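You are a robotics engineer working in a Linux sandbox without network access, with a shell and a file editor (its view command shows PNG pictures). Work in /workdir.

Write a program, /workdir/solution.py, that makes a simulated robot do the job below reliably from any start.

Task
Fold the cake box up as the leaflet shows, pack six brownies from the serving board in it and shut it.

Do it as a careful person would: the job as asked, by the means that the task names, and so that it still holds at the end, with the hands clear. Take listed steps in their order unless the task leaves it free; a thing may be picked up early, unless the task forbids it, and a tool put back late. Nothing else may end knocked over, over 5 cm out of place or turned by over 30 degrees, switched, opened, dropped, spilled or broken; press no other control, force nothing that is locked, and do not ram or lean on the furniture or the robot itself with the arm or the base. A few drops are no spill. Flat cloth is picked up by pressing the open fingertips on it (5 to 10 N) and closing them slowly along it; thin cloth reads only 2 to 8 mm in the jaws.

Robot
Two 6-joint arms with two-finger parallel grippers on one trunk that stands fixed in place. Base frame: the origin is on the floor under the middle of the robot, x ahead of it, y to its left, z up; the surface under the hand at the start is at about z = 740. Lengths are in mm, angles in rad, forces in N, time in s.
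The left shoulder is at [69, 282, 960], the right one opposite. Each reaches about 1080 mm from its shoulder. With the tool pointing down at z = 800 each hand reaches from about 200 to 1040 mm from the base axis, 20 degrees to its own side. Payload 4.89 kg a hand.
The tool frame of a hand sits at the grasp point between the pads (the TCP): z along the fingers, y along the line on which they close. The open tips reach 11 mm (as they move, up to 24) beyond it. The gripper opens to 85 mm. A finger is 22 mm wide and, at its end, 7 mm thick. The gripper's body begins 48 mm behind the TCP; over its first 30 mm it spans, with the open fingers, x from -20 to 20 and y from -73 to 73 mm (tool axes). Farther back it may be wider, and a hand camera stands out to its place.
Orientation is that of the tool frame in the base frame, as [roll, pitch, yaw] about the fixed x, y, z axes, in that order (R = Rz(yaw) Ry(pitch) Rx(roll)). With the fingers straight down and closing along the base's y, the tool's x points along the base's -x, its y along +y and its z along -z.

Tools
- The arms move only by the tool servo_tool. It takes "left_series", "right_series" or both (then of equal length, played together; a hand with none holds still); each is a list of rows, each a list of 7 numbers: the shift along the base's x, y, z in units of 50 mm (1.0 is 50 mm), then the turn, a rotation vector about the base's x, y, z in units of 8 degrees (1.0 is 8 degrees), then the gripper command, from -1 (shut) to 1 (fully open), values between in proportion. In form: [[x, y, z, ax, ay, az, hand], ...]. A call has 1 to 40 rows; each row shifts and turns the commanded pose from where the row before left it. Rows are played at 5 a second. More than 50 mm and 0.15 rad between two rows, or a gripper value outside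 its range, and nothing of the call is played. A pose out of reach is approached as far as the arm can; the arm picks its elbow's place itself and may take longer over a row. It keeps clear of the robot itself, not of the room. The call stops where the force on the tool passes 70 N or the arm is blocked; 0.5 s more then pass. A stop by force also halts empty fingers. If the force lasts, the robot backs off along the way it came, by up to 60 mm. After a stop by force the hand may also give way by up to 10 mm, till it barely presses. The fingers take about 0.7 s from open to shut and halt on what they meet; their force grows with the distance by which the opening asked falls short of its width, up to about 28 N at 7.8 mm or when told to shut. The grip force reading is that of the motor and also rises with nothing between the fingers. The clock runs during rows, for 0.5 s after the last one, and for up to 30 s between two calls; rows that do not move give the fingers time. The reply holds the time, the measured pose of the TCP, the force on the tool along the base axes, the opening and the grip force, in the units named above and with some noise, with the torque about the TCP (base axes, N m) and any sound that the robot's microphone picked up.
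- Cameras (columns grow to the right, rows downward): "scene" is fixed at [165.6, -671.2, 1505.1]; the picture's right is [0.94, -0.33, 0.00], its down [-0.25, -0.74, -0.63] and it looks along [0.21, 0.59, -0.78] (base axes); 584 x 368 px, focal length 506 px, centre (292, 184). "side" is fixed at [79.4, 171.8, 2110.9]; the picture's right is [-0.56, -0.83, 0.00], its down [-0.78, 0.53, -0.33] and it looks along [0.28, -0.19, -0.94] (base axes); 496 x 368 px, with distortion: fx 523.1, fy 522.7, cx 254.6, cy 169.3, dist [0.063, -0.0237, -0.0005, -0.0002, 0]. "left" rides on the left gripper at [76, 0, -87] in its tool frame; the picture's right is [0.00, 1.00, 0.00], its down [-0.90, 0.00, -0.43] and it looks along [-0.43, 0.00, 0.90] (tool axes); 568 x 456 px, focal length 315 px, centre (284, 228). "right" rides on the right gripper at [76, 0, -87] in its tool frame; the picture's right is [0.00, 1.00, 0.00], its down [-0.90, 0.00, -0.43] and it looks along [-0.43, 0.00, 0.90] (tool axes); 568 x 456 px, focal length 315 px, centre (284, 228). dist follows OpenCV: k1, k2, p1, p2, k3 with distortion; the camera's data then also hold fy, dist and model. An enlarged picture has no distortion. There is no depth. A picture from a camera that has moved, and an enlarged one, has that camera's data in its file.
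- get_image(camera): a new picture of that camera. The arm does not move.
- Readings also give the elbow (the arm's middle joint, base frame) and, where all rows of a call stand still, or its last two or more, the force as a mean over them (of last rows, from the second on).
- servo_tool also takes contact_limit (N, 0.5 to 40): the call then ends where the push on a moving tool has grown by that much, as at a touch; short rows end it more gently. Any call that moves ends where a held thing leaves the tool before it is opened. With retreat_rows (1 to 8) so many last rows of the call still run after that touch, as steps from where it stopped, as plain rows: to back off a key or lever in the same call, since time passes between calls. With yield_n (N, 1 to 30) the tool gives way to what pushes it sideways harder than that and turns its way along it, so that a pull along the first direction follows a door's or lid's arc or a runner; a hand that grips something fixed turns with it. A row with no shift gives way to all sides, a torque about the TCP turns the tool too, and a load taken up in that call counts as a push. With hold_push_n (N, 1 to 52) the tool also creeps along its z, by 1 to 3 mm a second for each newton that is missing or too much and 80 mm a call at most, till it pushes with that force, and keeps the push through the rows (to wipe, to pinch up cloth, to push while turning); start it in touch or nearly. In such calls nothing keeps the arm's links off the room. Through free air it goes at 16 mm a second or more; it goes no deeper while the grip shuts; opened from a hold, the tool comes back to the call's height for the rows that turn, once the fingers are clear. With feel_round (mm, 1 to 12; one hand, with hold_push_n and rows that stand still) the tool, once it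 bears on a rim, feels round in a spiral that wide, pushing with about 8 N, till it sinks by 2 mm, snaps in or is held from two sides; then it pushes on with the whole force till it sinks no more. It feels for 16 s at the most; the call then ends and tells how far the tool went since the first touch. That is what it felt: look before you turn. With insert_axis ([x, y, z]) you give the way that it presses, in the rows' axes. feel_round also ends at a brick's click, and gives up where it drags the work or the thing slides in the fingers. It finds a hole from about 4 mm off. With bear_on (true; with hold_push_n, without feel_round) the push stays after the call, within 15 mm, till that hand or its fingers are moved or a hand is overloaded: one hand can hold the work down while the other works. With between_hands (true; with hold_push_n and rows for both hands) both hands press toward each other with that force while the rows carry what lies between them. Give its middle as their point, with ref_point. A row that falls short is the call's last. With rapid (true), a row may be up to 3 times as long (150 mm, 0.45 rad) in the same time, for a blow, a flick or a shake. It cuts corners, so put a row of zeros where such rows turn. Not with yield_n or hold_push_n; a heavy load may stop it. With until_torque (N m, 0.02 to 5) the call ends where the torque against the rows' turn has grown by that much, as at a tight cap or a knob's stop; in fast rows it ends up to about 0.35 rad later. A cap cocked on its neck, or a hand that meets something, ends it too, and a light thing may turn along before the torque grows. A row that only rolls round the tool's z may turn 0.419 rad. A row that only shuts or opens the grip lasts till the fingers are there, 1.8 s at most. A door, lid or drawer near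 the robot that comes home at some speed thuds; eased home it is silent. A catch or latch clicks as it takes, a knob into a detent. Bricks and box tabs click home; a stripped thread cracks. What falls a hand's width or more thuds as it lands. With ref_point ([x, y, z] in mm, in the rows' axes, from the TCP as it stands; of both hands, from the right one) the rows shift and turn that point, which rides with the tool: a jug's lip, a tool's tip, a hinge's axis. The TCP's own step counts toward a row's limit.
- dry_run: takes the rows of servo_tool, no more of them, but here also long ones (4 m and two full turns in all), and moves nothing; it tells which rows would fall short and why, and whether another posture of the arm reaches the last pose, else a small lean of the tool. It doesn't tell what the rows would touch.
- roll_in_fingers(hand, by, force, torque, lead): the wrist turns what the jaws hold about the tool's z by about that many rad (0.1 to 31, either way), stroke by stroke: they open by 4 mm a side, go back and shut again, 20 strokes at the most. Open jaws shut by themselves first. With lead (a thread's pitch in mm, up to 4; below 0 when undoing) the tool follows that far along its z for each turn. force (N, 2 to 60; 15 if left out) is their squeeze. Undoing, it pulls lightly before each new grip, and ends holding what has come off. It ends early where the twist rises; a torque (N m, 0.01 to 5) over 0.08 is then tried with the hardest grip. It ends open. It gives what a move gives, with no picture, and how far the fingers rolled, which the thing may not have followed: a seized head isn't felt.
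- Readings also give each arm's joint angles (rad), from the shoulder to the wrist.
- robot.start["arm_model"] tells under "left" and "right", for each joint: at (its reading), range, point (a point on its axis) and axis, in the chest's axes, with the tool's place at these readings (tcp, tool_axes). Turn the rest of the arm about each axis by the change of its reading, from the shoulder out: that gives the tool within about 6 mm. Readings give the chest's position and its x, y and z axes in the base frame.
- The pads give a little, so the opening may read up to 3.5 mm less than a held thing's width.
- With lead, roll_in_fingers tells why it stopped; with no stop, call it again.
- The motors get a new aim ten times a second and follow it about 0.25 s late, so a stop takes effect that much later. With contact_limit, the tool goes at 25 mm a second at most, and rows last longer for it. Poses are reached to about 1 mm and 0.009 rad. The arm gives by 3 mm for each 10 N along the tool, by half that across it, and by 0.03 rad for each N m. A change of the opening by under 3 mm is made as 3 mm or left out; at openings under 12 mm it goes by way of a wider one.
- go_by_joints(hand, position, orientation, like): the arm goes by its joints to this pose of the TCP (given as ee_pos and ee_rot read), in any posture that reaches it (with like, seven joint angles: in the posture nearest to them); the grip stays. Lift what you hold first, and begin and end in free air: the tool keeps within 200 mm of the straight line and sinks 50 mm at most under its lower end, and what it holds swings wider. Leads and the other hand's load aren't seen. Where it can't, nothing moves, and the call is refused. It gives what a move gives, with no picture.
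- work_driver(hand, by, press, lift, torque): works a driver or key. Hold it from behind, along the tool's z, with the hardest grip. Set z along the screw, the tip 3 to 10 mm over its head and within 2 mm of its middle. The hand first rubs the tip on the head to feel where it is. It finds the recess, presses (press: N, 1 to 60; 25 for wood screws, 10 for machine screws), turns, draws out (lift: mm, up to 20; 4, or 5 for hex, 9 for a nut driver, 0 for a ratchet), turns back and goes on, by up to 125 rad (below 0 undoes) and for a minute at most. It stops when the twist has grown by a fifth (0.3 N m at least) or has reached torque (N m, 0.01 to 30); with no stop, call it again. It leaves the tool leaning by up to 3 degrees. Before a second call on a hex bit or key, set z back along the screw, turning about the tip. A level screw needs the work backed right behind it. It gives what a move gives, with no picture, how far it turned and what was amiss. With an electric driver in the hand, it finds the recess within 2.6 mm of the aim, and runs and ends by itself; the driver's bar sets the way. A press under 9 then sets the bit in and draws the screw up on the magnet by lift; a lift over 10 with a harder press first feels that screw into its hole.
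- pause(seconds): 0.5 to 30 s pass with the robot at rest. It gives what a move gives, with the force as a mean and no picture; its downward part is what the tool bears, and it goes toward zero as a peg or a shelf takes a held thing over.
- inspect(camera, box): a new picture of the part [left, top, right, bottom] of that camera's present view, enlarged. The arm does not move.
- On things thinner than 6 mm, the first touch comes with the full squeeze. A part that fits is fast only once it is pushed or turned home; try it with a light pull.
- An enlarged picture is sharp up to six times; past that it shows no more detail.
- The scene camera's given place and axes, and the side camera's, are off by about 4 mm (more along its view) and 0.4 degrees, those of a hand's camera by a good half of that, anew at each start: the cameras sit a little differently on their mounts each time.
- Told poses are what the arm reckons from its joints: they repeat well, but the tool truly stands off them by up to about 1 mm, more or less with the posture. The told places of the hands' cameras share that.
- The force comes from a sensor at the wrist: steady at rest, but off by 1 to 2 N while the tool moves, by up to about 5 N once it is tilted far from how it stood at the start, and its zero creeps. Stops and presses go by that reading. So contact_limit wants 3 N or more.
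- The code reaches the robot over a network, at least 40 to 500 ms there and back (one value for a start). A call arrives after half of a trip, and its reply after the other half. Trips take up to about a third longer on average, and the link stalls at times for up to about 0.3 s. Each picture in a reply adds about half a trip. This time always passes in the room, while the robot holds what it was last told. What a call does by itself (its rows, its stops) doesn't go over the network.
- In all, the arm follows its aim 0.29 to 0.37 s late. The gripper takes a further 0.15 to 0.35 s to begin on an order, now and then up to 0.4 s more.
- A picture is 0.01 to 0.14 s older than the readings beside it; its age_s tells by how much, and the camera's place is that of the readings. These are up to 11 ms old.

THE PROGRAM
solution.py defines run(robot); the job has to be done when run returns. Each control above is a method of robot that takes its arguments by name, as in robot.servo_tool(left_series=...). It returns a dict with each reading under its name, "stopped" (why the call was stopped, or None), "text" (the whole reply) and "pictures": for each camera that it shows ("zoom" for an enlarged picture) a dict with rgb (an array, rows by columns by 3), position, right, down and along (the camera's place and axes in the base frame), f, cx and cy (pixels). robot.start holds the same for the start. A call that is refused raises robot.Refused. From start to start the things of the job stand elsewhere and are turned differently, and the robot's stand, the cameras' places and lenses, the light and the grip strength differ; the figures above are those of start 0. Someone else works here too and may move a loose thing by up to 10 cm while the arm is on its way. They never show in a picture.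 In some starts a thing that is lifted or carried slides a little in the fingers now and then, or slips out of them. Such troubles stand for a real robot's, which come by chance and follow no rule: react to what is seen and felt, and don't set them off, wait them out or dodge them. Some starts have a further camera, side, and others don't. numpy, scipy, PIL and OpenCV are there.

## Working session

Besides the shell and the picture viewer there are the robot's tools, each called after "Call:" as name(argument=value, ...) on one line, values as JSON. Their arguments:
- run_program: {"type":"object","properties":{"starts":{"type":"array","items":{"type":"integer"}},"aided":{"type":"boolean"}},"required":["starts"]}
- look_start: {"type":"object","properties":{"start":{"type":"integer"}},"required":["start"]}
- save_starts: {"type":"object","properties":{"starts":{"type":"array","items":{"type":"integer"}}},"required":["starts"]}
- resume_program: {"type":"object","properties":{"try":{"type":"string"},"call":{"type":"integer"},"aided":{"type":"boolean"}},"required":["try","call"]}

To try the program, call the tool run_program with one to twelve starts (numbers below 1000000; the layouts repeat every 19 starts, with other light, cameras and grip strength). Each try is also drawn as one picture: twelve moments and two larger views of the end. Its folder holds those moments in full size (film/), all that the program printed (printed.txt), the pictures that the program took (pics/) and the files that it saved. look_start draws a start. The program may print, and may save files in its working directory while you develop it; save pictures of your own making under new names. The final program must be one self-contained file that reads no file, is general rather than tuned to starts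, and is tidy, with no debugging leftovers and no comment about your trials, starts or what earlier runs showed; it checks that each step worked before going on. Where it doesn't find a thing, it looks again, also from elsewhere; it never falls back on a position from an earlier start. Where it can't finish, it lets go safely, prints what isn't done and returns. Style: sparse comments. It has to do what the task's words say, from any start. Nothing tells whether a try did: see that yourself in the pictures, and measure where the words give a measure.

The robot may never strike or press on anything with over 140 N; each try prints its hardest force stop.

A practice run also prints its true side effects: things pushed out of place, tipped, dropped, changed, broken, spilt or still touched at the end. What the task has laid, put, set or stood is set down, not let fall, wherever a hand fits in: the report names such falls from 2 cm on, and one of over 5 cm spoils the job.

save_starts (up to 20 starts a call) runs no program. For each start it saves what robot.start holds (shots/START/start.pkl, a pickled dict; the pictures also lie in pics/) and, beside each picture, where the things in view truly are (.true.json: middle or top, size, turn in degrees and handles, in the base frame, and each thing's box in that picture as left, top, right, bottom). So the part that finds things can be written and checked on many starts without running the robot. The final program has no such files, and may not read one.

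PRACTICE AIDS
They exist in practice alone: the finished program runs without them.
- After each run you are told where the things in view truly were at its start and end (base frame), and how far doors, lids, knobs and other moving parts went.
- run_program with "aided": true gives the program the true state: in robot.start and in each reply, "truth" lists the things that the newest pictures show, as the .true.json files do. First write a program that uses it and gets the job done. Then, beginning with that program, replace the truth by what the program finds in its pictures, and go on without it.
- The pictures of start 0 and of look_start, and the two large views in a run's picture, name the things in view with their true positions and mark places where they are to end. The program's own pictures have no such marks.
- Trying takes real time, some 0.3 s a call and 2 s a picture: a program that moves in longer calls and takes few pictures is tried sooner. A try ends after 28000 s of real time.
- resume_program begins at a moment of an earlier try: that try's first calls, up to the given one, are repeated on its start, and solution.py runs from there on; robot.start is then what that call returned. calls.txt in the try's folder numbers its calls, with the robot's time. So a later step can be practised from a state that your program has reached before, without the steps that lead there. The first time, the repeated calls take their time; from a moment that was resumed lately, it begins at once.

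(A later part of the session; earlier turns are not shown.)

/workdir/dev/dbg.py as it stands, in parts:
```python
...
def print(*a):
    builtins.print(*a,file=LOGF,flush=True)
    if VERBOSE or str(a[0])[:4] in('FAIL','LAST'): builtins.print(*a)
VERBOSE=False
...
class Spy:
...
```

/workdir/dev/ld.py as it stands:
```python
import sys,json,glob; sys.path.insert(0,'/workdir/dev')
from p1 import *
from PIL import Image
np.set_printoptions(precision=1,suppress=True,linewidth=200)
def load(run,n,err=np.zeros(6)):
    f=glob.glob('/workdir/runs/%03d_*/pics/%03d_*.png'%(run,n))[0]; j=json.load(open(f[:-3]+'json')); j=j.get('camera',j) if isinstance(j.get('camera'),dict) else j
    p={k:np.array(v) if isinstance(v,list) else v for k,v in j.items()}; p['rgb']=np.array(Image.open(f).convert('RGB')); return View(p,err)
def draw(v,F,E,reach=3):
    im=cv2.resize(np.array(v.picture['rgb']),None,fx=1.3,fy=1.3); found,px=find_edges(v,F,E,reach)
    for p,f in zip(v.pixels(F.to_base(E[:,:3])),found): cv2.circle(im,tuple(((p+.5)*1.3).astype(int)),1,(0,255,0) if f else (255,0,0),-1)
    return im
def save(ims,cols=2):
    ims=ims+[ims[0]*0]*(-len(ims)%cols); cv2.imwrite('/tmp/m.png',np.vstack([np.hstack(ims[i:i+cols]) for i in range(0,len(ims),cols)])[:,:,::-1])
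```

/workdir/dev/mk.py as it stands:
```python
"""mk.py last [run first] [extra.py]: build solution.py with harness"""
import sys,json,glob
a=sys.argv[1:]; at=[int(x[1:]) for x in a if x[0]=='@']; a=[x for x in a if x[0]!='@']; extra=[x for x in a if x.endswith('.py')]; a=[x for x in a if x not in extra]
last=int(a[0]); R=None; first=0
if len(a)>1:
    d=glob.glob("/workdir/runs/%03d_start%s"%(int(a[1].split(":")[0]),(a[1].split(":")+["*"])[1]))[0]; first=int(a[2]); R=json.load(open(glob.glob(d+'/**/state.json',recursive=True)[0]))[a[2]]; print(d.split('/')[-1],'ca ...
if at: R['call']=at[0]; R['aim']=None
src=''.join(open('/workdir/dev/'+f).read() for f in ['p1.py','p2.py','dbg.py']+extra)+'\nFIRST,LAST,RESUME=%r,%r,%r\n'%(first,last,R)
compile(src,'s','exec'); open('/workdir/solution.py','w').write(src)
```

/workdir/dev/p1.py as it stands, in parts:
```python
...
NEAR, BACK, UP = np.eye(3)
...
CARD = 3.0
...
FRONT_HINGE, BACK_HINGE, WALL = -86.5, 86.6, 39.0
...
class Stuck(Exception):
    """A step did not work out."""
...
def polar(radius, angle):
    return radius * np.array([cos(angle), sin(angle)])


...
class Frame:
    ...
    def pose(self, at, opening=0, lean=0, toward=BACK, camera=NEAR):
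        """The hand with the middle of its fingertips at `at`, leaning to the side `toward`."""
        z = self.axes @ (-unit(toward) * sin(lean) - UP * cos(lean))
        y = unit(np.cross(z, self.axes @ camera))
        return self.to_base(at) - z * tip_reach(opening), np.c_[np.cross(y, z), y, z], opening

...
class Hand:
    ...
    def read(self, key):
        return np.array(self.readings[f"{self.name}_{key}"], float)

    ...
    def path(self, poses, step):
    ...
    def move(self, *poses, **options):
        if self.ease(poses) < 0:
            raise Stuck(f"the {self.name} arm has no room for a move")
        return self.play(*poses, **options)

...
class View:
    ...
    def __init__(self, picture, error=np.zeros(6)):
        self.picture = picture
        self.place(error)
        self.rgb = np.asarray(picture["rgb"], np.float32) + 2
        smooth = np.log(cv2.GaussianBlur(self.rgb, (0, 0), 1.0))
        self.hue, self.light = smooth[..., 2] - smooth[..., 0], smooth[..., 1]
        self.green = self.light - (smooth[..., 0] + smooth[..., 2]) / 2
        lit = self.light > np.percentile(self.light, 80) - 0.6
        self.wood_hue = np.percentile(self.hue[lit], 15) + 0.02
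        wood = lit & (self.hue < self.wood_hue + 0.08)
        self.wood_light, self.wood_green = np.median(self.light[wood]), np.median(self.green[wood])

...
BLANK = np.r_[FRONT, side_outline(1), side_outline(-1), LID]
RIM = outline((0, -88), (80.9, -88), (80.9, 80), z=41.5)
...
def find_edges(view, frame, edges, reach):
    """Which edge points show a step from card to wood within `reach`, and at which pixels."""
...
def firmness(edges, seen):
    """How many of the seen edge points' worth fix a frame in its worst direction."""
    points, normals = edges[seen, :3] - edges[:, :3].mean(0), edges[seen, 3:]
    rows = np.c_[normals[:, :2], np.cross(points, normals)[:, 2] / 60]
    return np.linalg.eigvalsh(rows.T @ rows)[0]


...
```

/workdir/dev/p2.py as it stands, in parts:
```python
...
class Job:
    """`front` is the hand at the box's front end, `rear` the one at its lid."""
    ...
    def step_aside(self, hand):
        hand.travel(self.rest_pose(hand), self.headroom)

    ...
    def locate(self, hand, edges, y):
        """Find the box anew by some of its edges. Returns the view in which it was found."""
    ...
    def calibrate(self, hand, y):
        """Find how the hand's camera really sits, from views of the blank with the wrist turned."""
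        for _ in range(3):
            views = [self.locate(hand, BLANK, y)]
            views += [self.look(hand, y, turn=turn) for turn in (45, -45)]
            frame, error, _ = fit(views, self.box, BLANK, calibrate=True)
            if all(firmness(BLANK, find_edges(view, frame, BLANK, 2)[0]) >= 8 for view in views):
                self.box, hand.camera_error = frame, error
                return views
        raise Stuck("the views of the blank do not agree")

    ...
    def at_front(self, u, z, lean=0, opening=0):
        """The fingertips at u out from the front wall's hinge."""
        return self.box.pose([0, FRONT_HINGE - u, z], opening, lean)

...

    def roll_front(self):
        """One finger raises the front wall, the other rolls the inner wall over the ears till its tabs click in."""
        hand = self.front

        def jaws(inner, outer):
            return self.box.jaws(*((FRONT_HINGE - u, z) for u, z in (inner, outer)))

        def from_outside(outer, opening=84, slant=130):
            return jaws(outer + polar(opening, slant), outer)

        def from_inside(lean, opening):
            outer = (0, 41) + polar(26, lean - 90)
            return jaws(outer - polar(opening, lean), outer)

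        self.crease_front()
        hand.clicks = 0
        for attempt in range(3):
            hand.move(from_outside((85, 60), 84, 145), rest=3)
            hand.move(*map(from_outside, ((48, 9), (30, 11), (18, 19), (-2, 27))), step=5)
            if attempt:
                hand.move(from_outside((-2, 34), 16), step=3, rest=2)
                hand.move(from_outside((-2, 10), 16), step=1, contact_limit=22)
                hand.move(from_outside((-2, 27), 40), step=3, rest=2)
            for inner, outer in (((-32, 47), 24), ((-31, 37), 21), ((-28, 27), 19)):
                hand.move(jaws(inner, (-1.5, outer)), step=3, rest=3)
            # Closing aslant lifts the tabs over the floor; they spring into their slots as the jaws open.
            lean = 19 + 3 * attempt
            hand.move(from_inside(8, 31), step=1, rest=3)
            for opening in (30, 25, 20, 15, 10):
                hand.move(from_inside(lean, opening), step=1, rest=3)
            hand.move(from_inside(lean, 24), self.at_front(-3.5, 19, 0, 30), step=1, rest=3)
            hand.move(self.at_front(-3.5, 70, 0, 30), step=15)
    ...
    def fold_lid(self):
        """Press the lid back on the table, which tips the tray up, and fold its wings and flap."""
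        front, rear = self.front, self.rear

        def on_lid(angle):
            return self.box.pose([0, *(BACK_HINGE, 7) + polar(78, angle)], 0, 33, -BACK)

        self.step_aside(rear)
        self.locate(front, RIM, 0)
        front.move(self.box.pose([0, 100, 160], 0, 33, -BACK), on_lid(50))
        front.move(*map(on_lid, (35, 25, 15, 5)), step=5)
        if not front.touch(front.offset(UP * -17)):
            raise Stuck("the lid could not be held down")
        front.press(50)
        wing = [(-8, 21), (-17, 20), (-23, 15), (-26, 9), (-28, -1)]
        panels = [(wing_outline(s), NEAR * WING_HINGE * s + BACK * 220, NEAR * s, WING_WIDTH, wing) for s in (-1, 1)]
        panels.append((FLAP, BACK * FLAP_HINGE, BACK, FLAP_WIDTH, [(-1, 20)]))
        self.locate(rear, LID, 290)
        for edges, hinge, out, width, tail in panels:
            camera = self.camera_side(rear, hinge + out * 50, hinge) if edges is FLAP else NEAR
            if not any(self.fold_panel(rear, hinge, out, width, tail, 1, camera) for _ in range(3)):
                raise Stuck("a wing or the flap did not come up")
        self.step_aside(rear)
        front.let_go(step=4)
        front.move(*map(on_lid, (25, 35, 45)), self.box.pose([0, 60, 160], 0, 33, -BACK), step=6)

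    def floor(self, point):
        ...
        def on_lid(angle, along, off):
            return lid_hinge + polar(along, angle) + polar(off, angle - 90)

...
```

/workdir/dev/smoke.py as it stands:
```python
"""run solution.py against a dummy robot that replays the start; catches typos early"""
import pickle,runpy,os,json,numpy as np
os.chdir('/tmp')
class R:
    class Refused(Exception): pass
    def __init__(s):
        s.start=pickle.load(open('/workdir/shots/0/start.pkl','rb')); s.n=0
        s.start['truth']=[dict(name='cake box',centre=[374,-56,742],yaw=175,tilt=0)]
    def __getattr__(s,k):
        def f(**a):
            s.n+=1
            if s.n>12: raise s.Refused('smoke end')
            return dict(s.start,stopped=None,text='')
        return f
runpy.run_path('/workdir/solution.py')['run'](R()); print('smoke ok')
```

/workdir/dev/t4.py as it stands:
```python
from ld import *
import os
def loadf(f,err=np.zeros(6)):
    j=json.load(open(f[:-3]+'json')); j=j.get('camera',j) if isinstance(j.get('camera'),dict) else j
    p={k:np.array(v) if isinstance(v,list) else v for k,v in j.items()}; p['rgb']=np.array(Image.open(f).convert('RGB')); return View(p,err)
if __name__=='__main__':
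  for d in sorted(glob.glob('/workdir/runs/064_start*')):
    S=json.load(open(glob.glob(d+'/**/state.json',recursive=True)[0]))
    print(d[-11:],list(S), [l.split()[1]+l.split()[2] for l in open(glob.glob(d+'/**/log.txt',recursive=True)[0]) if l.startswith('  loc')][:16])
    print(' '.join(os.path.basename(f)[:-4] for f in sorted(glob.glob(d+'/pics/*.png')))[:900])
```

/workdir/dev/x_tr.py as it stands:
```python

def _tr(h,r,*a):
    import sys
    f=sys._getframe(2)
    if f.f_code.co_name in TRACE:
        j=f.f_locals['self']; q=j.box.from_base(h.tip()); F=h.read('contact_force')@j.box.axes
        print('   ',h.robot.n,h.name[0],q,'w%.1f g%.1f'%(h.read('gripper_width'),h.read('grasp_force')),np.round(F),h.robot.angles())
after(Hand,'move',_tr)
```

View /tmp/m.png

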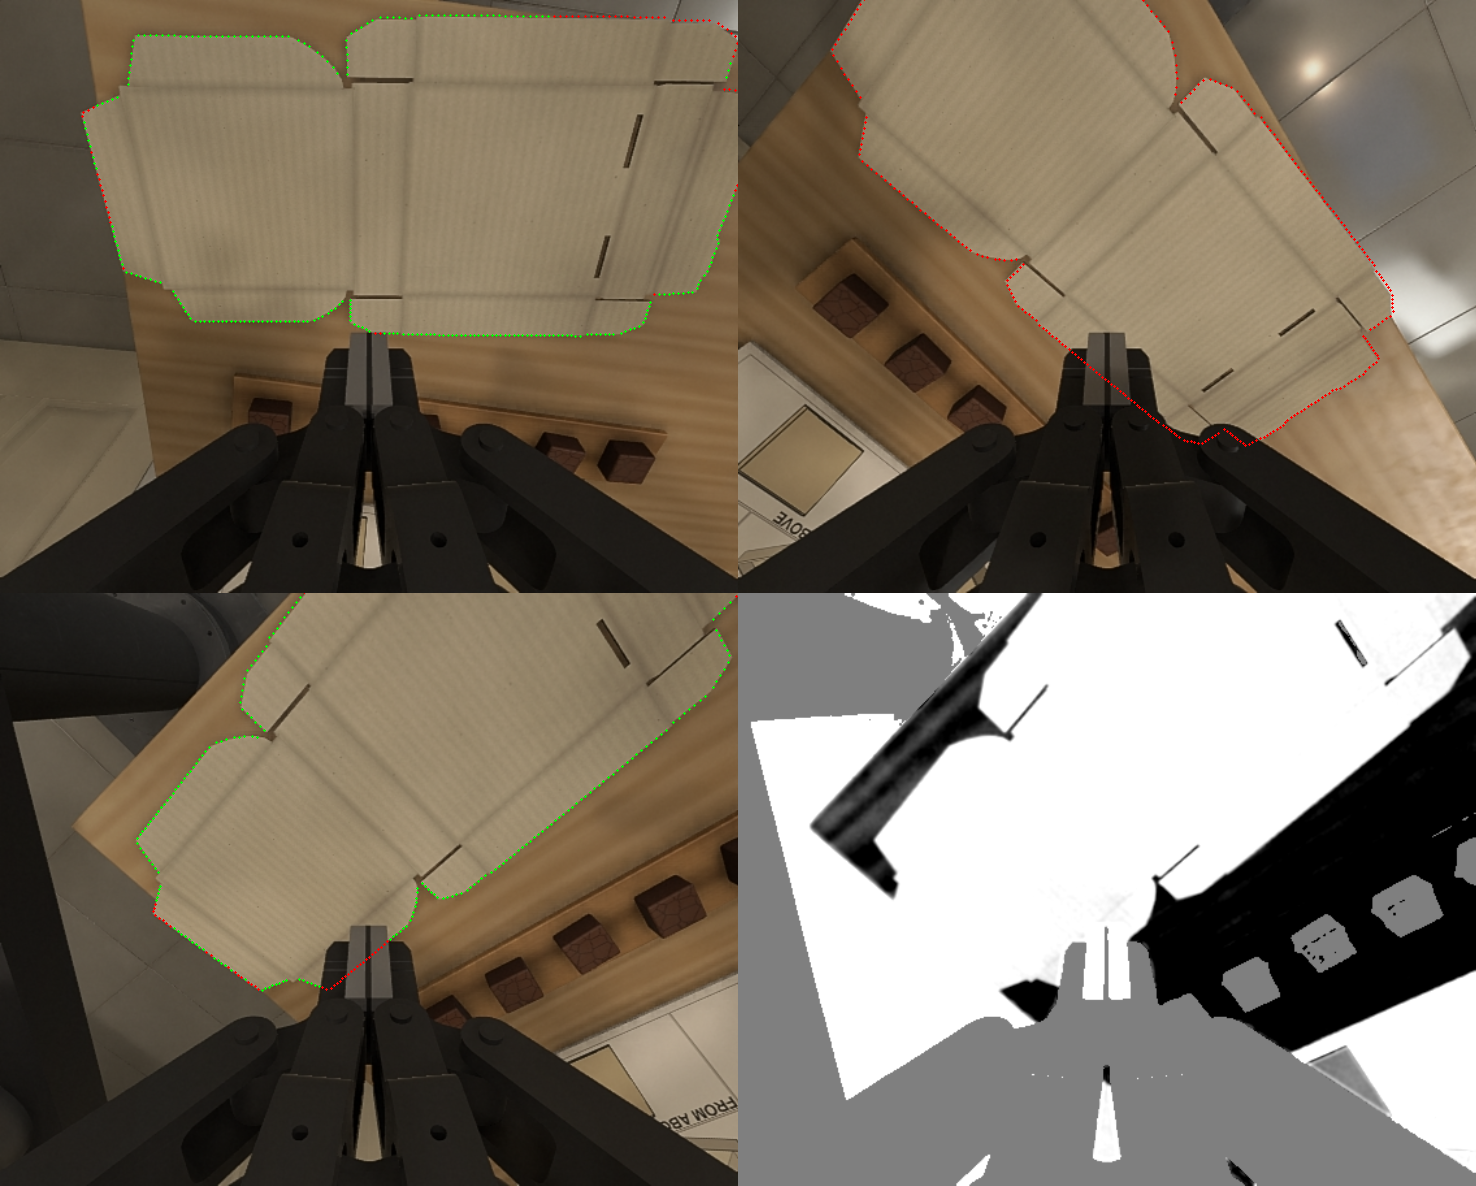

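```bash
cd /workdir/dev; cat > t7.py <<'E'
from t4 import *
import collections
G=collections.defaultdict(list)
fs=sorted(glob.glob('/workdir/runs/06[348]_*/pics/*.png')+glob.glob('/workdir/runs/059_*/pics/*.png'))
for f in fs:
    cam=f.split('_')[-1][:-4]
    if cam in('side','scene'): continue
    rgb=np.array(Image.open(f).convert('RGB'),np.float32)+2
    sm=np.log(cv2.GaussianBlur(rgb,(0,0),1.0))[::3,::3]; hue=sm[...,2]-sm[...,0]; light=sm[...,1]
    lit=light>np.percentile(light,80)-0.6; h=hue[lit]
    old=np.percentile(h,15)+0.02
    low=np.percentile(h,4)
    a=np.median(h[h<low+0.2])
    b=np.percentile(h[h<low+0.22],40)+0.02
    c=min(old,np.percentile(h,4)+0.11)
    G[f.split('/')[3],cam].append((old,a,b,c,int(os.path.basename(f)[:3])))
for k,v in G.items():
    v=np.array(v); m=np.median(v[:,:4],0); d=v[:,:4]-m
    print(k[0][:3]+k[0][9:],k[1][0],len(v),'%.2f'%m[0],' | '.join('%+.2f %+.2f..%+.2f'%(m[i]-m[0],d[:,i].min(),d[:,i].max()) for i in range(4)))
E
python t7.py
```

```text
0590 l 12 -0.53 +0.00 -0.04..+0.06 | +0.00 -0.05..+0.04 | +0.01 -0.04..+0.03 | +0.00 -0.09..+0.06
0590 r 5 -0.54 +0.00 -0.01..+0.05 | -0.01 -0.02..+0.02 | -0.01 -0.02..+0.02 | +0.00 -0.01..+0.05
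0598 l 17 -0.51 +0.00 -0.05..+0.04 | +0.00 -0.06..+0.02 | +0.01 -0.05..+0.02 | +0.00 -0.11..+0.04
0598 r 19 -0.50 +0.00 -0.18..+0.05 | -0.03 -0.15..+0.06 | -0.01 -0.16..+0.04 | -0.03 -0.14..+0.09
0599 l 22 -0.65 +0.00 -0.16..+0.09 | -0.03 -0.11..+0.07 | -0.01 -0.11..+0.06 | -0.07 -0.08..+0.15
0599 r 11 -0.53 +0.00 -0.11..+0.07 | +0.00 -0.09..+0.01 | +0.01 -0.07..+0.01 | -0.00 -0.11..+0.06
0630 l 1 -0.57 +0.00 +0.00..+0.00 | +0.00 +0.00..+0.00 | +0.02 +0.00..+0.00 | -0.04 +0.00..+0.00
0630 r 1 -0.54 +0.00 +0.00..+0.00 | -0.01 +0.00..+0.00 | -0.00 +0.00..+0.00 | +0.00 +0.00..+0.00
0631 l 1 -0.62 +0.00 +0.00..+0.00 | -0.02 +0.00..+0.00 | -0.01 +0.00..+0.00 | +0.00 +0.00..+0.00
0631 r 1 -0.67 +0.00 +0.00..+0.00 | -0.01 +0.00..+0.00 | +0.00 +0.00..+0.00 | +0.00 +0.00..+0.00
0632 l 1 -0.50 +0.00 +0.00..+0.00 | -0.00 +0.00..+0.00 | +0.01 +0.00..+0.00 | +0.00 +0.00..+0.00
0632 r 1 -0.48 +0.00 +0.00..+0.00 | +0.01 +0.00..+0.00 | +0.01 +0.00..+0.00 | +0.00 +0.00..+0.00
0633 l 1 -0.60 +0.00 +0.00..+0.00 | -0.02 +0.00..+0.00 | -0.01 +0.00..+0.00 | +0.00 +0.00..+0.00
0633 r 1 -0.63 +0.00 +0.00..+0.00 | +0.00 +0.00..+0.00 | +0.00 +0.00..+0.00 | +0.00 +0.00..+0.00
0634 l 1 -0.56 +0.00 +0.00..+0.00 | -0.01 +0.00..+0.00 | +0.01 +0.00..+0.00 | -0.05 +0.00..+0.00
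0634 r 1 -0.52 +0.00 +0.00..+0.00 | -0.03 +0.00..+0.00 | -0.02 +0.00..+0.00 | +0.00 +0.00..+0.00
0635 l 1 -0.49 +0.00 +0.00..+0.00 | -0.01 +0.00..+0.00 | +0.00 +0.00..+0.00 | +0.00 +0.00..+0.00
0635 r 1 -0.52 +0.00 +0.00..+0.00 | -0.00 +0.00..+0.00 | +0.00 +0.00..+0.00 | +0.00 +0.00..+0.00
0640 l 29 -0.55 +0.00 -0.15..+0.08 | -0.02 -0.13..+0.08 | -0.00 -0.13..+0.07 | -0.07 -0.09..+0.14
0640 r 9 -0.54 +0.00 -0.03..+0.06 | -0.01 -0.02..+0.02 | +0.00 -0.03..+0.01 | +0.00 -0.04..+0.05
0641 l 12 -0.65 +0.00 -0.15..+0.06 | -0.01 -0.19..+0.02 | +0.01 -0.18..+0.02 | -0.01 -0.14..+0.04
0641 r 25 -0.69 +0.00 -0.17..+0.05 | +0.01 -0.20..+0.04 | +0.02 -0.19..+0.04 | -0.00 -0.17..+0.05
0642 l 31 -0.51 +0.00 -0.16..+0.03 | -0.00 -0.15..+0.04 | +0.01 -0.15..+0.03 | -0.04 -0.12..+0.07
0642 r 10 -0.48 +0.00 -0.04..+0.06 | -0.02 -0.02..+0.02 | -0.01 -0.02..+0.02 | +0.00 -0.05..+0.04
0643 l 50 -0.64 +0.00 -0.19..+0.05 | -0.03 -0.16..+0.08 | -0.01 -0.17..+0.06 | -0.09 -0.10..+0.13
0643 r 9 -0.65 +0.00 -0.04..+0.02 | -0.01 -0.02..+0.04 | -0.00 -0.01..+0.03 | +0.00 -0.07..+0.02
06823 l 17 -0.60 +0.00 -0.01..+0.01 | +0.01 -0.04..+0.01 | +0.02 -0.03..+0.01 | +0.00 -0.03..+0.01
06823 r 6 -0.51 +0.00 -0.01..+0.02 | -0.02 -0.02..+0.02 | -0.01 -0.02..+0.01 | +0.00 -0.01..+0.02
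06824 l 16 -0.68 +0.00 -0.02..+0.13 | +0.02 -0.03..+0.07 | +0.02 -0.03..+0.07 | +0.00 -0.02..+0.09
06824 r 6 -0.66 +0.00 -0.01..+0.09 | -0.01 -0.00..+0.04 | -0.01 -0.01..+0.03 | +0.00 -0.01..+0.05
06825 l 10 -0.46 +0.00 -0.05..+0.03 | +0.00 -0.05..+0.02 | +0.01 -0.04..+0.02 | +0.00 -0.09..+0.03
06825 r 8 -0.50 +0.00 -0.01..+0.02 | -0.02 -0.01..+0.02 | -0.01 -0.01..+0.01 | +0.00 -0.01..+0.02
06826 l 9 -0.73 +0.00 -0.01..+0.05 | +0.00 -0.03..+0.05 | +0.01 -0.02..+0.04 | +0.00 -0.07..+0.05
06826 r 15 -0.63 +0.00 -0.01..+0.07 | +0.00 -0.02..+0.06 | +0.01 -0.02..+0.06 | +0.00 -0.01..+0.07
06827 l 16 -0.62 +0.00 -0.02..+0.04 | +0.01 -0.02..+0.01 | +0.02 -0.02..+0.01 | +0.00 -0.02..+0.04
06827 r 6 -0.56 +0.00 -0.04..+0.01 | -0.03 -0.03..+0.01 | -0.02 -0.03..+0.01 | +0.00 -0.04..+0.01
06828 l 1 -0.64 +0.00 +0.00..+0.00 | +0.00 +0.00..+0.00 | +0.01 +0.00..+0.00 | +0.00 +0.00..+0.00
06828 r 10 -0.61 +0.00 -0.02..+0.14 | -0.04 -0.01..+0.02 | -0.03 -0.00..+0.02 | +0.00 -0.02..+0.03
```

```bash
cd /workdir/dev; python - <<'E'
s=open('p2.py').read()
def rep(a,b):
    global s
    assert s.count(a)==1,a
    s=s.replace(a,b)
rep('''            hand.move(from_outside((85, 60), 84, 145), rest=3)
            hand.move(*map(from_outside, ((48, 9), (30, 11), (18, 19), (-2, 27))), step=5)
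            if attempt:
                hand.move(from_outside((-2, 34), 16), step=3, rest=2)
                hand.move(from_outside((-2, 10), 16), step=1, contact_limit=22)
                hand.move(from_outside((-2, 27), 40), step=3, rest=2)
''','''            if attempt:
                self.flatten_wall_top()
            hand.move(from_outside((85, 60), 84, 145), rest=3)
            hand.move(*map(from_outside, ((48, 9), (30, 11), (18, 19), (-2, 27))), step=5)
''')
rep('''    def roll_front(self):''','''    def flatten_wall_top(self):
        """Stand the front wall up and knead its narrow top over, in case the other crease gave in its stead."""
        def way(*points):
            return [self.at_front(u, z, -45) for u, z in points]

        self.front.move(*way((70, 80), (55, 9)))
        self.front.move(*way((35, 9), (23, 15), (4, 22), (4, 40), (1, 48)), step=4)
        for p in ((-4, 47.5), (-7, 47), (-9.5, 43), (-8, 39), (-7, 35)):
            self.front.move(*way(p), step=1.5, rest=2)
        self.front.move(*way((-2, 50), (30, 80)), step=6)

    def roll_front(self):''')
rep('''        self.step_aside(rear)
        self.locate(front, RIM, 0)
        front.move(self.box.pose([0, 100, 160], 0, 33, -BACK), on_lid(50))
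''','''        self.step_aside(rear)
        front.move(self.box.pose([0, 100, 160], 0, 33, -BACK), on_lid(50))
''')
rep('''        front.move(*map(on_lid, (25, 35, 45)), self.box.pose([0, 60, 160], 0, 33, -BACK), step=6)
''','''        front.move(*map(on_lid, (25, 35, 45)), self.box.pose([0, 90, 130], 0, 33, -BACK), step=6)
        # The lid may outweigh the tray and leave it tipped up.
        front.move(self.box.pose([0, 40, 130]))
        front.move(self.box.pose([0, 40, CARD + 3]), step=5, contact_limit=4)
        front.move(self.box.pose([0, 40, 130]), step=20)
''')
rep('''            if all(firmness(BLANK, find_edges(view, frame, BLANK, 2)[0]) >= 8 for view in views):''',
'''            if sum(firmness(BLANK, find_edges(view, frame, BLANK, 2)[0]) >= 8 for view in views) >= 2:''')
open('p2.py','w').write(s)
s=open('p1.py').read()
rep('''        self.wood_hue = np.percentile(self.hue[lit], 15) + 0.02
''','''        hues = self.hue[lit]
        self.wood_hue = np.percentile(hues[hues < np.percentile(hues, 4) + 0.22], 40) + 0.02
''')
open('p1.py','w').write(s)
E
cat > x_exp.py <<'E'
TRACE=['roll_front','flatten_wall_top']; VERBOSE=True
Job.crease_front=Job.flatten_wall_top
_s=Job.flatten_wall_top
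def stop(s): raise Stuck('one attempt')
Job.flatten_wall_top=stop
def _tr2(s): return ' '.join(w for w in _a(s).split() if w.split('=')[0] in('fw','inw','wtop'))
_a=Spy.angles; Spy.angles=_tr2
E
python mk.py 3 68:25 3 @141 x_tr.py x_exp.py; python smoke.py
```

```text
068_start25 call 112
    143 l [-221.2 -313.6  244.7] w85.3 g0.0 [0. 0. 0.] 
    144 l [-221.2 -313.6  244.7] w85.3 g0.0 [0. 0. 0.] 
    145 l [-221.2 -313.6  244.7] w85.3 g0.0 [0. 0. 0.] 
    146 l [-221.2 -313.6  244.7] w85.3 g0.0 [0. 0. 0.] 
    147 l [-221.2 -313.6  244.7] w85.3 g0.0 [0. 0. 0.] 
    148 l [-221.2 -313.6  244.7] w85.3 g0.0 [0. 0. 0.] 
    149 l [-221.2 -313.6  244.7] w85.3 g0.0 [0. 0. 0.] 
    150 l [-221.2 -313.6  244.7] w85.3 g0.0 [0. 0. 0.] 
    151 l [-221.2 -313.6  257.1] w85.3 g0.0 [0. 0. 0.] 
    152 l [-221.2 -313.6  257.1] w85.3 g0.0 [0. 0. 0.] 
    153 l [-221.2 -313.6  246.4] w85.3 g0.0 [0. 0. 0.] 
FAIL Refused('smoke end') call 153  [('roll_front', 838), ('move', 245), ('play', 254), ('f', 1095), ('f', 12)]
smoke ok
```

Call:
resume_program(try="068_start25", call=141, aided=true)

```text
start 25: the program ran to its end; ended at 618 s after 26 calls; force stops 0; side effects: brownie box is still touched; picture: runs/069_start25/film.png
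truly, at the start (base frame, mm): cake box middle [414.0, 48.0, 741.0], turned 153.0 degrees; brownie middle [651.0, 30.0, 759.0], turned -86.0 degrees; cake box inside top [413.0, 46.0, 743.0], turned 153.0 degrees; brownie middle [644.0, 102.0, 759.0], turned -91.0 degrees; brownie middle [649.0, -42.0, 759.0], turned -82.0 degrees; brownie middle [636.0, 173.0, 759.0], turned -84.0 degrees; brownie middle [656.0, -114.0, 759.0], turned -89.0 degrees; brownie middle [664.0, -186.0, 759.0], turned -85.0 degrees; cake box left front ear middle [552.0, 99.0, 741.0], turned to -0.0 degrees (shut 90.0, open 0.0); cake box inner wall middle [482.0, 183.0, 741.0], turned to 0.0 degrees (shut 90.0, open 0.0); snowman head middle [653.0, 413.0, 767.0], turned -90.0 degrees; cake box wall top middle [472.0, 163.0, 741.0], turned to 0.0 degrees (shut 90.0, open 0.0); cake box front wall middle [462.0, 143.0, 741.0], turned to -0.0 degrees (shut 90.0, open 0.0); fence panel middle [705.0, 438.0, 766.0], turned -90.0 degrees; fir tree middle [749.0, 438.0, 790.0], turned -90.0 degrees; serving board middle [652.0, -6.0, 744.0], turned -87.0 degrees
truly, at the end (base frame, mm): cake box middle [457.0, -9.0, 741.0], turned -175.0 degrees; brownie middle [651.0, 30.0, 759.0], turned -86.0 degrees; cake box inside top [457.0, -11.0, 743.0], turned -175.0 degrees; brownie middle [644.0, 102.0, 759.0], turned -91.0 degrees; brownie middle [649.0, -42.0, 759.0], turned -82.0 degrees; brownie middle [636.0, 173.0, 759.0], turned -84.0 degrees; brownie middle [656.0, -114.0, 759.0], turned -89.0 degrees; brownie middle [664.0, -186.0, 759.0], turned -85.0 degrees; cake box back wall middle [466.0, -115.0, 742.0], turned to 0.8 degrees (shut 90.0, open 0.0); cake box inner wall middle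 [449.0, 87.0, 795.0], turned to 68.9 degrees (shut 90.0, open 0.0); cake box right back ear middle [401.0, -100.0, 764.0], turned to 83.1 degrees (shut 90.0, open 0.0); cake box left back ear middle [527.0, -90.0, 764.0], turned to 80.9 degrees (shut 90.0, open 0.0); cake box wall top middle [448.0, 99.0, 778.0], turned to 7.6 degrees (shut 90.0, open 0.0); cake box front wall middle [449.0, 88.0, 758.0], turned to 58.4 degrees (shut 90.0, open 0.0); cake box right side middle [372.0, -16.0, 761.0], turned to 79.9 degrees (shut 90.0, open 0.0); cake box left side middle [542.0, -2.0, 761.0], turned to 80.2 degrees (shut 90.0, open 0.0)
truly, parts that move: cake box left front ear turns from 90 (shut) to 0 (open) degrees: -0 at the start, -36.1 to 157.8 on the way, 82.6 at the end; cake box inner wall turns from 90 (shut) to 0 (open) degrees: 0 at the start, 0 to 133.3 on the way, 68.9 at the end; cake box wall top turns from 90 (shut) to 0 (open) degrees: 0 at the start, 0 to 17.7 on the way, 7.6 at the end; cake box front wall turns from 90 (shut) to 0 (open) degrees: -0 at the start, -0.1 to 102.9 on the way, 58.4 at the end; cake box right front ear turns from 90 (shut) to 0 (open) degrees: 0 at the start, -28 to 157.8 on the way, 84.1 at the end; cake box left lid wing turns from 90 (shut) to 0 (open) degrees: 0 at the start, 0 to 0.1 on the way, 0.1 at the end; cake box lid flap turns from 90 (shut) to 0 (open) degrees: 0 at the start, 0 to 0 on the way, 0 at the end; cake box lid turns from 90 (shut) to 0 (open) degrees: 0 at the start, -0.4 to 0 on the way, -0.4 at the end
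    143 l [  -0.6 -140.9    8.7] w0.0 g20.1 [ 1.  2. -0.] fw=48 inw=66 wtop=7
    144 l [ -1.1 -87.7  47.7] w0.0 g20.2 [ 0. -1. -2.] fw=88 inw=66 wtop=8
    145 l [ -0.6 -84.1  48.2] w0.0 g20.0 [ 2. -6.  2.] fw=91 inw=66 wtop=9
    146 l [ -0.6 -81.1  47.9] w0.0 g20.4 [ 1. -7.  1.] fw=94 inw=66 wtop=12
    147 l [ -0.9 -78.6  45.4] w0.0 g20.1 [ 2. -6.  7.] fw=100 inw=66 wtop=12
    148 l [ -1.5 -79.   42.4] w0.0 g20.3 [ 1. -4.  8.] fw=102 inw=66 wtop=12
    149 l [ -1.6 -80.5  37.8] w0.0 g20.1 [ 1. -4.  7.] fw=103 inw=66 wtop=8
    150 l [  -1.4 -115.8   80.6] w0.0 g19.9 [ 0.  1. -0.] fw=58 inw=66 wtop=8
    151 l [  -1.3 -137.    84.7] w84.4 g0.1 [0. 1. 0.] fw=58 inw=66 wtop=8
    152 l [ -1.3 -57.9  58.6] w85.2 g2.1 [ 1. -3. -2.] fw=91 inw=66 wtop=7
  STOP 153 stopped in row 11 (left hand): the held thing left the tool; the commanded pose is now the measured one
    153 l [ -0.9 -69.5  36. ] w48.4 g0.6 [-0.  0.  2.] fw=91 inw=74 wtop=8
    154 l [ -0.7 -69.1  37.6] w36.9 g12.2 [ 2.  2. 23.] fw=93 inw=86 wtop=3
    155 l [ -0.6 -68.4  38.4] w34.0 g23.0 [ 8.  4. 38.] fw=94 inw=87 wtop=6
    156 l [ -0.4 -74.1  17.7] w42.0 g8.6 [ 1. -2. 12.] fw=92 inw=97 wtop=9
    157 l [ -0.6 -80.   15.4] w42.4 g6.7 [ 1. -4. 11.] fw=92 inw=95 wtop=12
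    158 l [ -0.3 -81.5  15.3] w40.0 g5.5 [-0. -1.  8.] fw=92 inw=97 wtop=12
    159 l [ -0.3 -84.5  14.8] w39.2 g3.9 [-2. -0.  5.] fw=89 inw=105 wtop=12
    160 l [  0.3 -86.7  15.4] w38.8 g2.8 [-2.  0.  4.] fw=86 inw=102 wtop=12
    161 l [  0.4 -88.3  16.7] w38.8 g2.6 [-1.  2.  4.] fw=84 inw=101 wtop=12
    162 l [  0.5 -81.8  21.4] w35.2 g6.8 [ 0. -1.  5.] fw=82 inw=101 wtop=11
  STOP 163 stopped in row 3 (left hand): the held thing left the tool; the commanded pose is now the measured one
    164 l [ -0.2 -83.   69.9] w30.0 g0.0 [ 1. -0. -1.] fw=58 inw=69 wtop=8
    165 l [  0.  -81.6  70.2] w0.0 g18.9 [ 0.  0. -0.] fw=58 inw=69 wtop=8
    166 l [ -0.5 -81.   47.6] w0.0 g18.6 [-0.  0.  3.] fw=56 inw=102 wtop=10
    167 l [  0.3 -81.8  88.9] w0.0 g18.9 [ 1.  1. -0.] fw=58 inw=69 wtop=8
FAIL Stuck('one attempt') call 167 fw=58 inw=69 wtop=8 [('roll_front', 834), ('stop', 1146)]
```

```bash
cd /workdir/dev; for d in ../runs/064_* ../runs/068_*; do grep -A5 "DONE 2" $d/log.txt | sed -n '2p;3p;6p' | sed -E 's/ [LR][a-z]+=[0-9]+//g' | tr -s ' ' | tr '\n' '|'; echo; done
python - <<'E'
s=open('p2.py').read()
def rep(a,b):
    global s
    assert s.count(a)==1,a
    s=s.replace(a,b)
i=s.index("    def flatten_wall_top"); j=s.index("    def roll_front")
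s=s[:i]+s[j:]
rep('''            if attempt:
                self.flatten_wall_top()
''','')
open('p2.py','w').write(s)
E
cat > x_exp.py <<'E'
TRACE=['roll_front','cf']; VERBOSE=True
def cf(self):
    hand, pinch = self.front, self.at_front
    hand.move(pinch(46, 12, 0, 20), step=2, rest=2)
    hand.move(pinch(46, 4.5, 0, 20), step=2, rest=1)
    hand.move(pinch(46, 4.5), rest=4)
    for lean in (10,20,30,38):
        hand.move(pinch(*((37.5-lean/20,2)+polar(8.5,lean)), lean), step=1.5, rest=2)
    for u,z,lean in ((38,9,36),(34,10,30),(31,11,25),(31,11,10),(33,12,0)):
        hand.move(pinch(u,z,lean), step=1.5, rest=2)
    hand.move(*(pinch(*polar(WALL, a) + (0, 1.5) + polar(12, 90 + a / 2), a / 2) for a in range(10, 61, 10)), step=4, rest=2)
    hand.move(pinch(29, 40, 15), step=4)
    hand.move(pinch(29, 40, 15, 50), rest=3)
    hand.move(pinch(25, 100, 0, 64), step=15)
    raise Stuck('end')
Job.crease_front=cf
def _tr2(s): return ' '.join(w for w in _a(s).split() if w.split('=')[0] in('fw','inw','wtop'))
_a=Spy.angles; Spy.angles=_tr2
E
python mk.py 3 68:25 3 @120 x_tr.py x_exp.py; python smoke.py | tail -2
```

```text
 116 l [ 0.6 -186.6 1.1] w0 g24 [ 0. 1. -0.] fw=1 inw=1 wtop=15| 117 l [ -0.2 -111.4 21.7] w0 g18 [-1. -3. 2.] fw=2 inw=12 wtop=134| 120 l [ -0.2 -125.8 11.8] w3 g23 [ 0. 3. -0.] fw=4 inw=8 wtop=76|
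 125 r [ -0.3 -187.2 0.6] w0 g33 [ 1. -0. 0.] fw=1 wtop=13| 126 r [ -1.3 -111.8 21.9] w0 g31 [-0. -4. 1.] fw=2 inw=11 wtop=130| 129 r [ -1.7 -123.6 13.2] w3 g35 [ 1. 6. -1.] fw=5 inw=9 wtop=74|
 118 l [ 0.1 -187.3 0.9] w0 g27 [ 0. -0. 0.] fw=1 wtop=-1| 119 l [ 1.5 -112.1 21.2] w0 g28 [-0. -0. 0.] bw=1 fw=1 wtop=-1| 122 l [ 0.5 -127.7 12.7] w0 g24 [ 0. -1. -0.] bw=1 fw=1 wtop=-1|
 116 l [ -0.4 -188.2 1.5] w0 g23 [1. 0. 1.] inw=-1 wtop=10| 117 l [ 0.3 -113.9 23. ] w0 g22 [ 1. -4. 2.] fw=4 inw=9 wtop=131| 120 l [ 1.8 -125.2 11.4] w3 g26 [1. 4. 0.] fw=4 inw=6 wtop=80|
 125 l [ 0.1 -187.5 1.3] w0.0 g30.0 [ 1. 0. -0.] fw=1 inw=-2 wtop=12| 126 l [ 0.2 -111.9 22.2] w0.0 g26.4 [ 1. -2. 2.] fw=1 inw=9 wtop=132| 129 l [ -0.5 -124.2 11.7] w2.7 g31.8 [-1. 7. -2.] fw=4 inw=7 wtop=79|
 116 l [ 0.1 -187.7 1.2] w0.0 g33.3 [0. 0. 0.] fw=1 inw=-1 wtop=14| 117 l [ 0.5 -113.1 22.9] w0.0 g31.1 [ 1. -3. 3.] fw=4 inw=9 wtop=134| 120 l [ -0.2 -126.3 11.9] w2.8 g35.8 [-2. -0. 1.] fw=3 inw=2 wtop=84|
 116 l [ 0.3 -186.6 0.8] w0.0 g20.5 [-1. 0. -0.] inw=10 wtop=3| 117 l [ 0.2 -111.4 22.1] w0.0 g15.0 [ 1. -2. 2.] fw=4 inw=133 wtop=18| 120 l [ 0.1 -131. 10.6] w3.2 g19.4 [ 0. -14. 1.] fw=2 inw=80 wtop=10|
 125 r [ -0.2 -188.8 1.1] w0.0 g28.6 [-0. -0. 0.] inw=3 wtop=18| 126 r [ 0.1 -113.3 22.7] w0.0 g25.7 [-1. -4. 2.] fw=1 inw=13 wtop=128| 129 r [ 0.1 -124.9 12.5] w3.1 g31.0 [ 0. 7. -2.] fw=5 inw=11 wtop=73|
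 116 l [ 0.3 -187.3 0.9] w0.0 g18.7 [-0. 0. 0.] wtop=18| 117 l [ -0.4 -112.5 22.5] w0.0 g12.9 [-0. -3. 1.] fw=4 inw=9 wtop=132| 120 l [ 0.2 -125.1 10.7] w2.9 g18.2 [-1. 4. -1.] fw=3 inw=6 wtop=80|

068_start25 call 112
FAIL Refused('smoke end') call 132  [('roll_front', 819), ('cf', 1139), ('move', 245), ('play', 254), ('f', 1082), ('f', 12)]
smoke ok
```

Call:
resume_program(try="068_start25", call=120, aided=true)

```text
start 25: the program ran to its end; ended at 370 s after 17 calls; force stops 0; side effects: brownie box is still touched; picture: runs/070_start25/film.png
truly, at the start (base frame, mm): cake box middle [414.0, 48.0, 741.0], turned 153.0 degrees; brownie middle [651.0, 30.0, 759.0], turned -86.0 degrees; cake box inside top [413.0, 46.0, 743.0], turned 153.0 degrees; brownie middle [644.0, 102.0, 759.0], turned -91.0 degrees; brownie middle [649.0, -42.0, 759.0], turned -82.0 degrees; brownie middle [636.0, 173.0, 759.0], turned -84.0 degrees; brownie middle [656.0, -114.0, 759.0], turned -89.0 degrees; brownie middle [664.0, -186.0, 759.0], turned -85.0 degrees; cake box left front ear middle [552.0, 99.0, 741.0], turned to -0.0 degrees (shut 90.0, open 0.0); cake box inner wall middle [482.0, 183.0, 741.0], turned to 0.0 degrees (shut 90.0, open 0.0); snowman head middle [653.0, 413.0, 767.0], turned -90.0 degrees; cake box wall top middle [472.0, 163.0, 741.0], turned to 0.0 degrees (shut 90.0, open 0.0); cake box front wall middle [462.0, 143.0, 741.0], turned to -0.0 degrees (shut 90.0, open 0.0); fence panel middle [705.0, 438.0, 766.0], turned -90.0 degrees; fir tree middle [749.0, 438.0, 790.0], turned -90.0 degrees; serving board middle [652.0, -6.0, 744.0], turned -87.0 degrees
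truly, at the end (base frame, mm): cake box middle [458.0, -12.0, 741.0], turned -175.0 degrees; brownie middle [651.0, 30.0, 759.0], turned -86.0 degrees; cake box inside top [458.0, -13.0, 743.0], turned -175.0 degrees; brownie middle [644.0, 102.0, 759.0], turned -91.0 degrees; brownie middle [649.0, -42.0, 759.0], turned -82.0 degrees; brownie middle [636.0, 173.0, 759.0], turned -84.0 degrees; brownie middle [656.0, -114.0, 759.0], turned -89.0 degrees; brownie middle [664.0, -186.0, 759.0], turned -85.0 degrees; cake box back wall middle [466.0, -118.0, 741.0], turned to 0.5 degrees (shut 90.0, open 0.0); cake box right back ear middle [403.0, -102.0, 763.0], turned to 83.3 degrees (shut 90.0, open 0.0); cake box left back ear middle [526.0, -93.0, 763.0], turned to 81.1 degrees (shut 90.0, open 0.0); cake box inner wall middle [448.0, 111.0, 786.0], turned to 54.5 degrees (shut 90.0, open 0.0); cake box wall top middle [448.0, 110.0, 765.0], turned to 7.2 degrees (shut 90.0, open 0.0); cake box right side middle [374.0, -19.0, 761.0], turned to 83.5 degrees (shut 90.0, open 0.0); cake box left side middle [541.0, -5.0, 761.0], turned to 84.3 degrees (shut 90.0, open 0.0); cake box front wall middle [449.0, 91.0, 752.0], turned to 33.0 degrees (shut 90.0, open 0.0)
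truly, parts that move: cake box left front ear turns from 90 (shut) to 0 (open) degrees: -0 at the start, -36.1 to 157.8 on the way, 81.6 at the end; cake box inner wall turns from 90 (shut) to 0 (open) degrees: 0 at the start, 0 to 133.3 on the way, 54.5 at the end; cake box wall top turns from 90 (shut) to 0 (open) degrees: 0 at the start, 0 to 20.4 on the way, 7.2 at the end; cake box front wall turns from 90 (shut) to 0 (open) degrees: -0 at the start, -0.1 to 68.6 on the way, 33 at the end; cake box right front ear turns from 90 (shut) to 0 (open) degrees: 0 at the start, -28 to 157.8 on the way, 81.8 at the end; cake box left lid wing turns from 90 (shut) to 0 (open) degrees: 0 at the start, 0 to 0.1 on the way, 0.1 at the end; cake box lid flap turns from 90 (shut) to 0 (open) degrees: 0 at the start, 0 to 0 on the way, 0 at the end; cake box lid turns from 90 (shut) to 0 (open) degrees: 0 at the start, -0.4 to 0 on the way, -0.4 at the end
    122 l [   0.  -127.5   12.7] w20.0 g0.0 [ 0. -1. -0.] fw=1 inw=72 wtop=8
    123 l [   0.  -127.4    4.7] w20.0 g0.3 [-1. -0.  0.] inw=74 wtop=8
    124 l [   0.5 -131.2    4.4] w3.2 g19.9 [ -1. -12.   1.] inw=81 wtop=9
    125 l [   0.5 -130.9    4.6] w2.8 g19.7 [ -0. -12.   1.] inw=90 wtop=10
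    126 l [   0.3 -130.     5. ] w2.8 g20.1 [  0. -12.   1.] inw=98 wtop=12
    127 l [   0.6 -129.7    6.7] w2.8 g19.6 [  2. -13.   2.] fw=2 inw=101 wtop=16
    128 l [   0.7 -129.     7.8] w2.8 g19.8 [  0. -15.   4.] fw=4 inw=104 wtop=20
    129 l [   0.5 -128.2    8.7] w2.8 g20.0 [ -1. -24.   4.] fw=5 inw=102 wtop=20
    130 l [   0.1 -125.7   10.4] w2.8 g19.9 [  0. -31.   4.] fw=7 inw=96 wtop=20
    131 l [   0.1 -124.6   11.5] w3.6 g20.7 [ -1. -34.   4.] fw=8 inw=91 wtop=19
    132 l [   0.1 -123.7   11.9] w4.4 g22.0 [  0. -34.   4.] fw=8 inw=78 wtop=18
    133 l [  -0.1 -124.4   13.5] w3.2 g20.2 [ -1. -29.   5.] fw=10 inw=67 wtop=16
    134 l [  0.2 -96.2  46.2] w2.8 g19.8 [-2. -4. -1.] fw=69 inw=43 wtop=8
    135 l [  -0. -110.   40.] w2.8 g19.3 [ 1.  2. -4.] fw=52 inw=45 wtop=7
    136 l [  -0.1 -110.2   41.5] w50.0 g0.1 [1. 0. 0.] fw=33 inw=54 wtop=7
    137 l [   0.3 -106.6  101.6] w64.8 g0.0 [ 0.  0. -1.] fw=33 inw=54 wtop=7
FAIL Stuck('end') call 137 fw=33 inw=54 wtop=7 [('roll_front', 819), ('cf', 1144)]
```

```bash
cd /workdir/dev; cat > x_exp.py <<'E'
TRACE=['roll_front','cf']; VERBOSE=True
def cf(self):
    hand, pinch = self.front, self.at_front
    hand.aim=pinch(40,13)
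    hand.move(pinch(47, 12, 0, 20), step=2, rest=2)
    hand.move(pinch(47, 4, -10, 20), step=2, rest=1)
    hand.move(pinch(47, 3, -10), rest=4)
    for lean in (0,10,20,30,40):
        hand.move(pinch(*((38,0)+polar(8.5,lean)), lean), step=1.5, rest=2)
    for u,z,lean in ((41,7,40),(38,8,40),(35,9,35),(33,10,25),(33,11,10),(35,12,0)):
        hand.move(pinch(u,z,lean), step=1.5, rest=2)
    raise Stuck('end')
Job.crease_front=cf
def _tr2(s): return ' '.join(w for w in _a(s).split() if w.split('=')[0] in('fw','inw','wtop'))
_a=Spy.angles; Spy.angles=_tr2
E
python mk.py 3 68:25 3 @120 x_tr.py x_exp.py; python smoke.py | tail -1
```

```text
068_start25 call 112
smoke ok
```

Call:
resume_program(try="068_start25", call=120, aided=true)

```text
start 25: the program ran to its end; ended at 364 s after 15 calls; force stops 0; side effects: brownie box is still touched; brownie box inner is still touched; picture: runs/071_start25/film.png
truly, at the start (base frame, mm): cake box middle [414.0, 48.0, 741.0], turned 153.0 degrees; brownie middle [651.0, 30.0, 759.0], turned -86.0 degrees; cake box inside top [413.0, 46.0, 743.0], turned 153.0 degrees; brownie middle [644.0, 102.0, 759.0], turned -91.0 degrees; brownie middle [649.0, -42.0, 759.0], turned -82.0 degrees; brownie middle [636.0, 173.0, 759.0], turned -84.0 degrees; brownie middle [656.0, -114.0, 759.0], turned -89.0 degrees; brownie middle [664.0, -186.0, 759.0], turned -85.0 degrees; cake box left front ear middle [552.0, 99.0, 741.0], turned to -0.0 degrees (shut 90.0, open 0.0); cake box inner wall middle [482.0, 183.0, 741.0], turned to 0.0 degrees (shut 90.0, open 0.0); snowman head middle [653.0, 413.0, 767.0], turned -90.0 degrees; cake box wall top middle [472.0, 163.0, 741.0], turned to 0.0 degrees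 (shut 90.0, open 0.0); cake box front wall middle [462.0, 143.0, 741.0], turned to -0.0 degrees (shut 90.0, open 0.0); fence panel middle [705.0, 438.0, 766.0], turned -90.0 degrees; fir tree middle [749.0, 438.0, 790.0], turned -90.0 degrees; serving board middle [652.0, -6.0, 744.0], turned -87.0 degrees
truly, at the end (base frame, mm): cake box middle [457.0, -12.0, 741.0], turned -175.0 degrees; brownie middle [651.0, 30.0, 759.0], turned -86.0 degrees; cake box inside top [457.0, -14.0, 743.0], turned -175.0 degrees; brownie middle [644.0, 102.0, 759.0], turned -91.0 degrees; brownie middle [649.0, -42.0, 759.0], turned -82.0 degrees; brownie middle [636.0, 173.0, 759.0], turned -84.0 degrees; brownie middle [656.0, -114.0, 759.0], turned -89.0 degrees; brownie middle [664.0, -186.0, 759.0], turned -85.0 degrees; cake box inner wall middle [447.0, 118.0, 768.0], turned to 54.3 degrees (shut 90.0, open 0.0); cake box wall top middle [447.0, 116.0, 747.0], turned to 33.3 degrees (shut 90.0, open 0.0); cake box front wall middle [449.0, 94.0, 743.0], turned to 4.5 degrees (shut 90.0, open 0.0); cake box back wall middle [466.0, -118.0, 741.0], turned to 0.5 degrees (shut 90.0, open 0.0); cake box right back ear middle [404.0, -103.0, 762.0], turned to 83.3 degrees (shut 90.0, open 0.0); cake box left back ear middle [525.0, -93.0, 762.0], turned to 81.1 degrees (shut 90.0, open 0.0); cake box right front ear middle [391.0, 69.0, 763.0], turned to 81.7 degrees (shut 90.0, open 0.0); cake box left front ear middle [509.0, 79.0, 762.0], turned to 81.5 degrees (shut 90.0, open 0.0)
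truly, parts that move: cake box left front ear turns from 90 (shut) to 0 (open) degrees: -0 at the start, -0 to 81.5 on the way, 81.5 at the end; cake box inner wall turns from 90 (shut) to 0 (open) degrees: 0 at the start, 0 to 92.8 on the way, 54.3 at the end; cake box wall top turns from 90 (shut) to 0 (open) degrees: 0 at the start, 0 to 41.3 on the way, 33.3 at the end; cake box front wall turns from 90 (shut) to 0 (open) degrees: -0 at the start, -0.3 to 4.5 on the way, 4.5 at the end; cake box back wall turns from 90 (shut) to 0 (open) degrees: 0.5 at the start, 0.5 to 0.5 on the way, 0.5 at the end; cake box right back ear turns from 90 (shut) to 0 (open) degrees: 83.4 at the start, 83.3 to 83.4 on the way, 83.3 at the end; cake box left back ear turns from 90 (shut) to 0 (open) degrees: 81.1 at the start, 81.1 to 81.1 on the way, 81.1 at the end; cake box right front ear turns from 90 (shut) to 0 (open) degrees: 81.8 at the start, 81.7 to 81.8 on the way, 81.7 at the end
    122 l [   0.2 -132.9   10.6] w20.0 g0.0 [ 0. -0. -0.] fw=1 inw=68 wtop=8
    123 l [   0.2 -132.9    2.7] w20.0 g0.1 [1. 1. 0.] fw=1 inw=68 wtop=8
    124 l [   0.3 -131.8    2.5] w2.8 g20.0 [1. 3. 5.] inw=74 wtop=6
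    125 l [   0.1 -131.6    2.7] w2.8 g19.4 [ 2.  0. 10.] inw=82 wtop=8
    126 l [   0.4 -131.6    3.1] w3.2 g19.8 [ 2. -0. 11.] inw=86 wtop=14
    127 l [   0.4 -131.     4.2] w3.2 g19.6 [ 1. -1.  9.] inw=89 wtop=21
    128 l [   0.4 -130.5    5. ] w3.2 g20.4 [ 1. -1.  8.] inw=91 wtop=28
    129 l [   0.6 -129.9    5.7] w3.2 g19.9 [ 2. -2.  8.] inw=93 wtop=37
    130 l [   0.7 -129.7    5.9] w3.2 g20.0 [  1. -10.   5.] inw=92 wtop=39
    131 l [   0.4 -129.2    6.2] w3.2 g19.9 [  0. -16.   4.] inw=90 wtop=41
    132 l [   0.6 -128.5    6.2] w2.8 g20.1 [ -1. -24.   2.] inw=86 wtop=41
    133 l [   0.5 -127.3    7.7] w2.8 g20.6 [  0. -26.   3.] fw=1 inw=76 wtop=41
    134 l [   0.2 -126.9    8.3] w2.8 g20.6 [ -1. -24.   2.] fw=2 inw=61 wtop=39
    135 l [   0.1 -127.     9.7] w3.2 g20.2 [  0. -19.   2.] fw=4 inw=54 wtop=33
FAIL Stuck('end') call 135 fw=4 inw=54 wtop=33 [('roll_front', 819), ('cf', 1141)]
```

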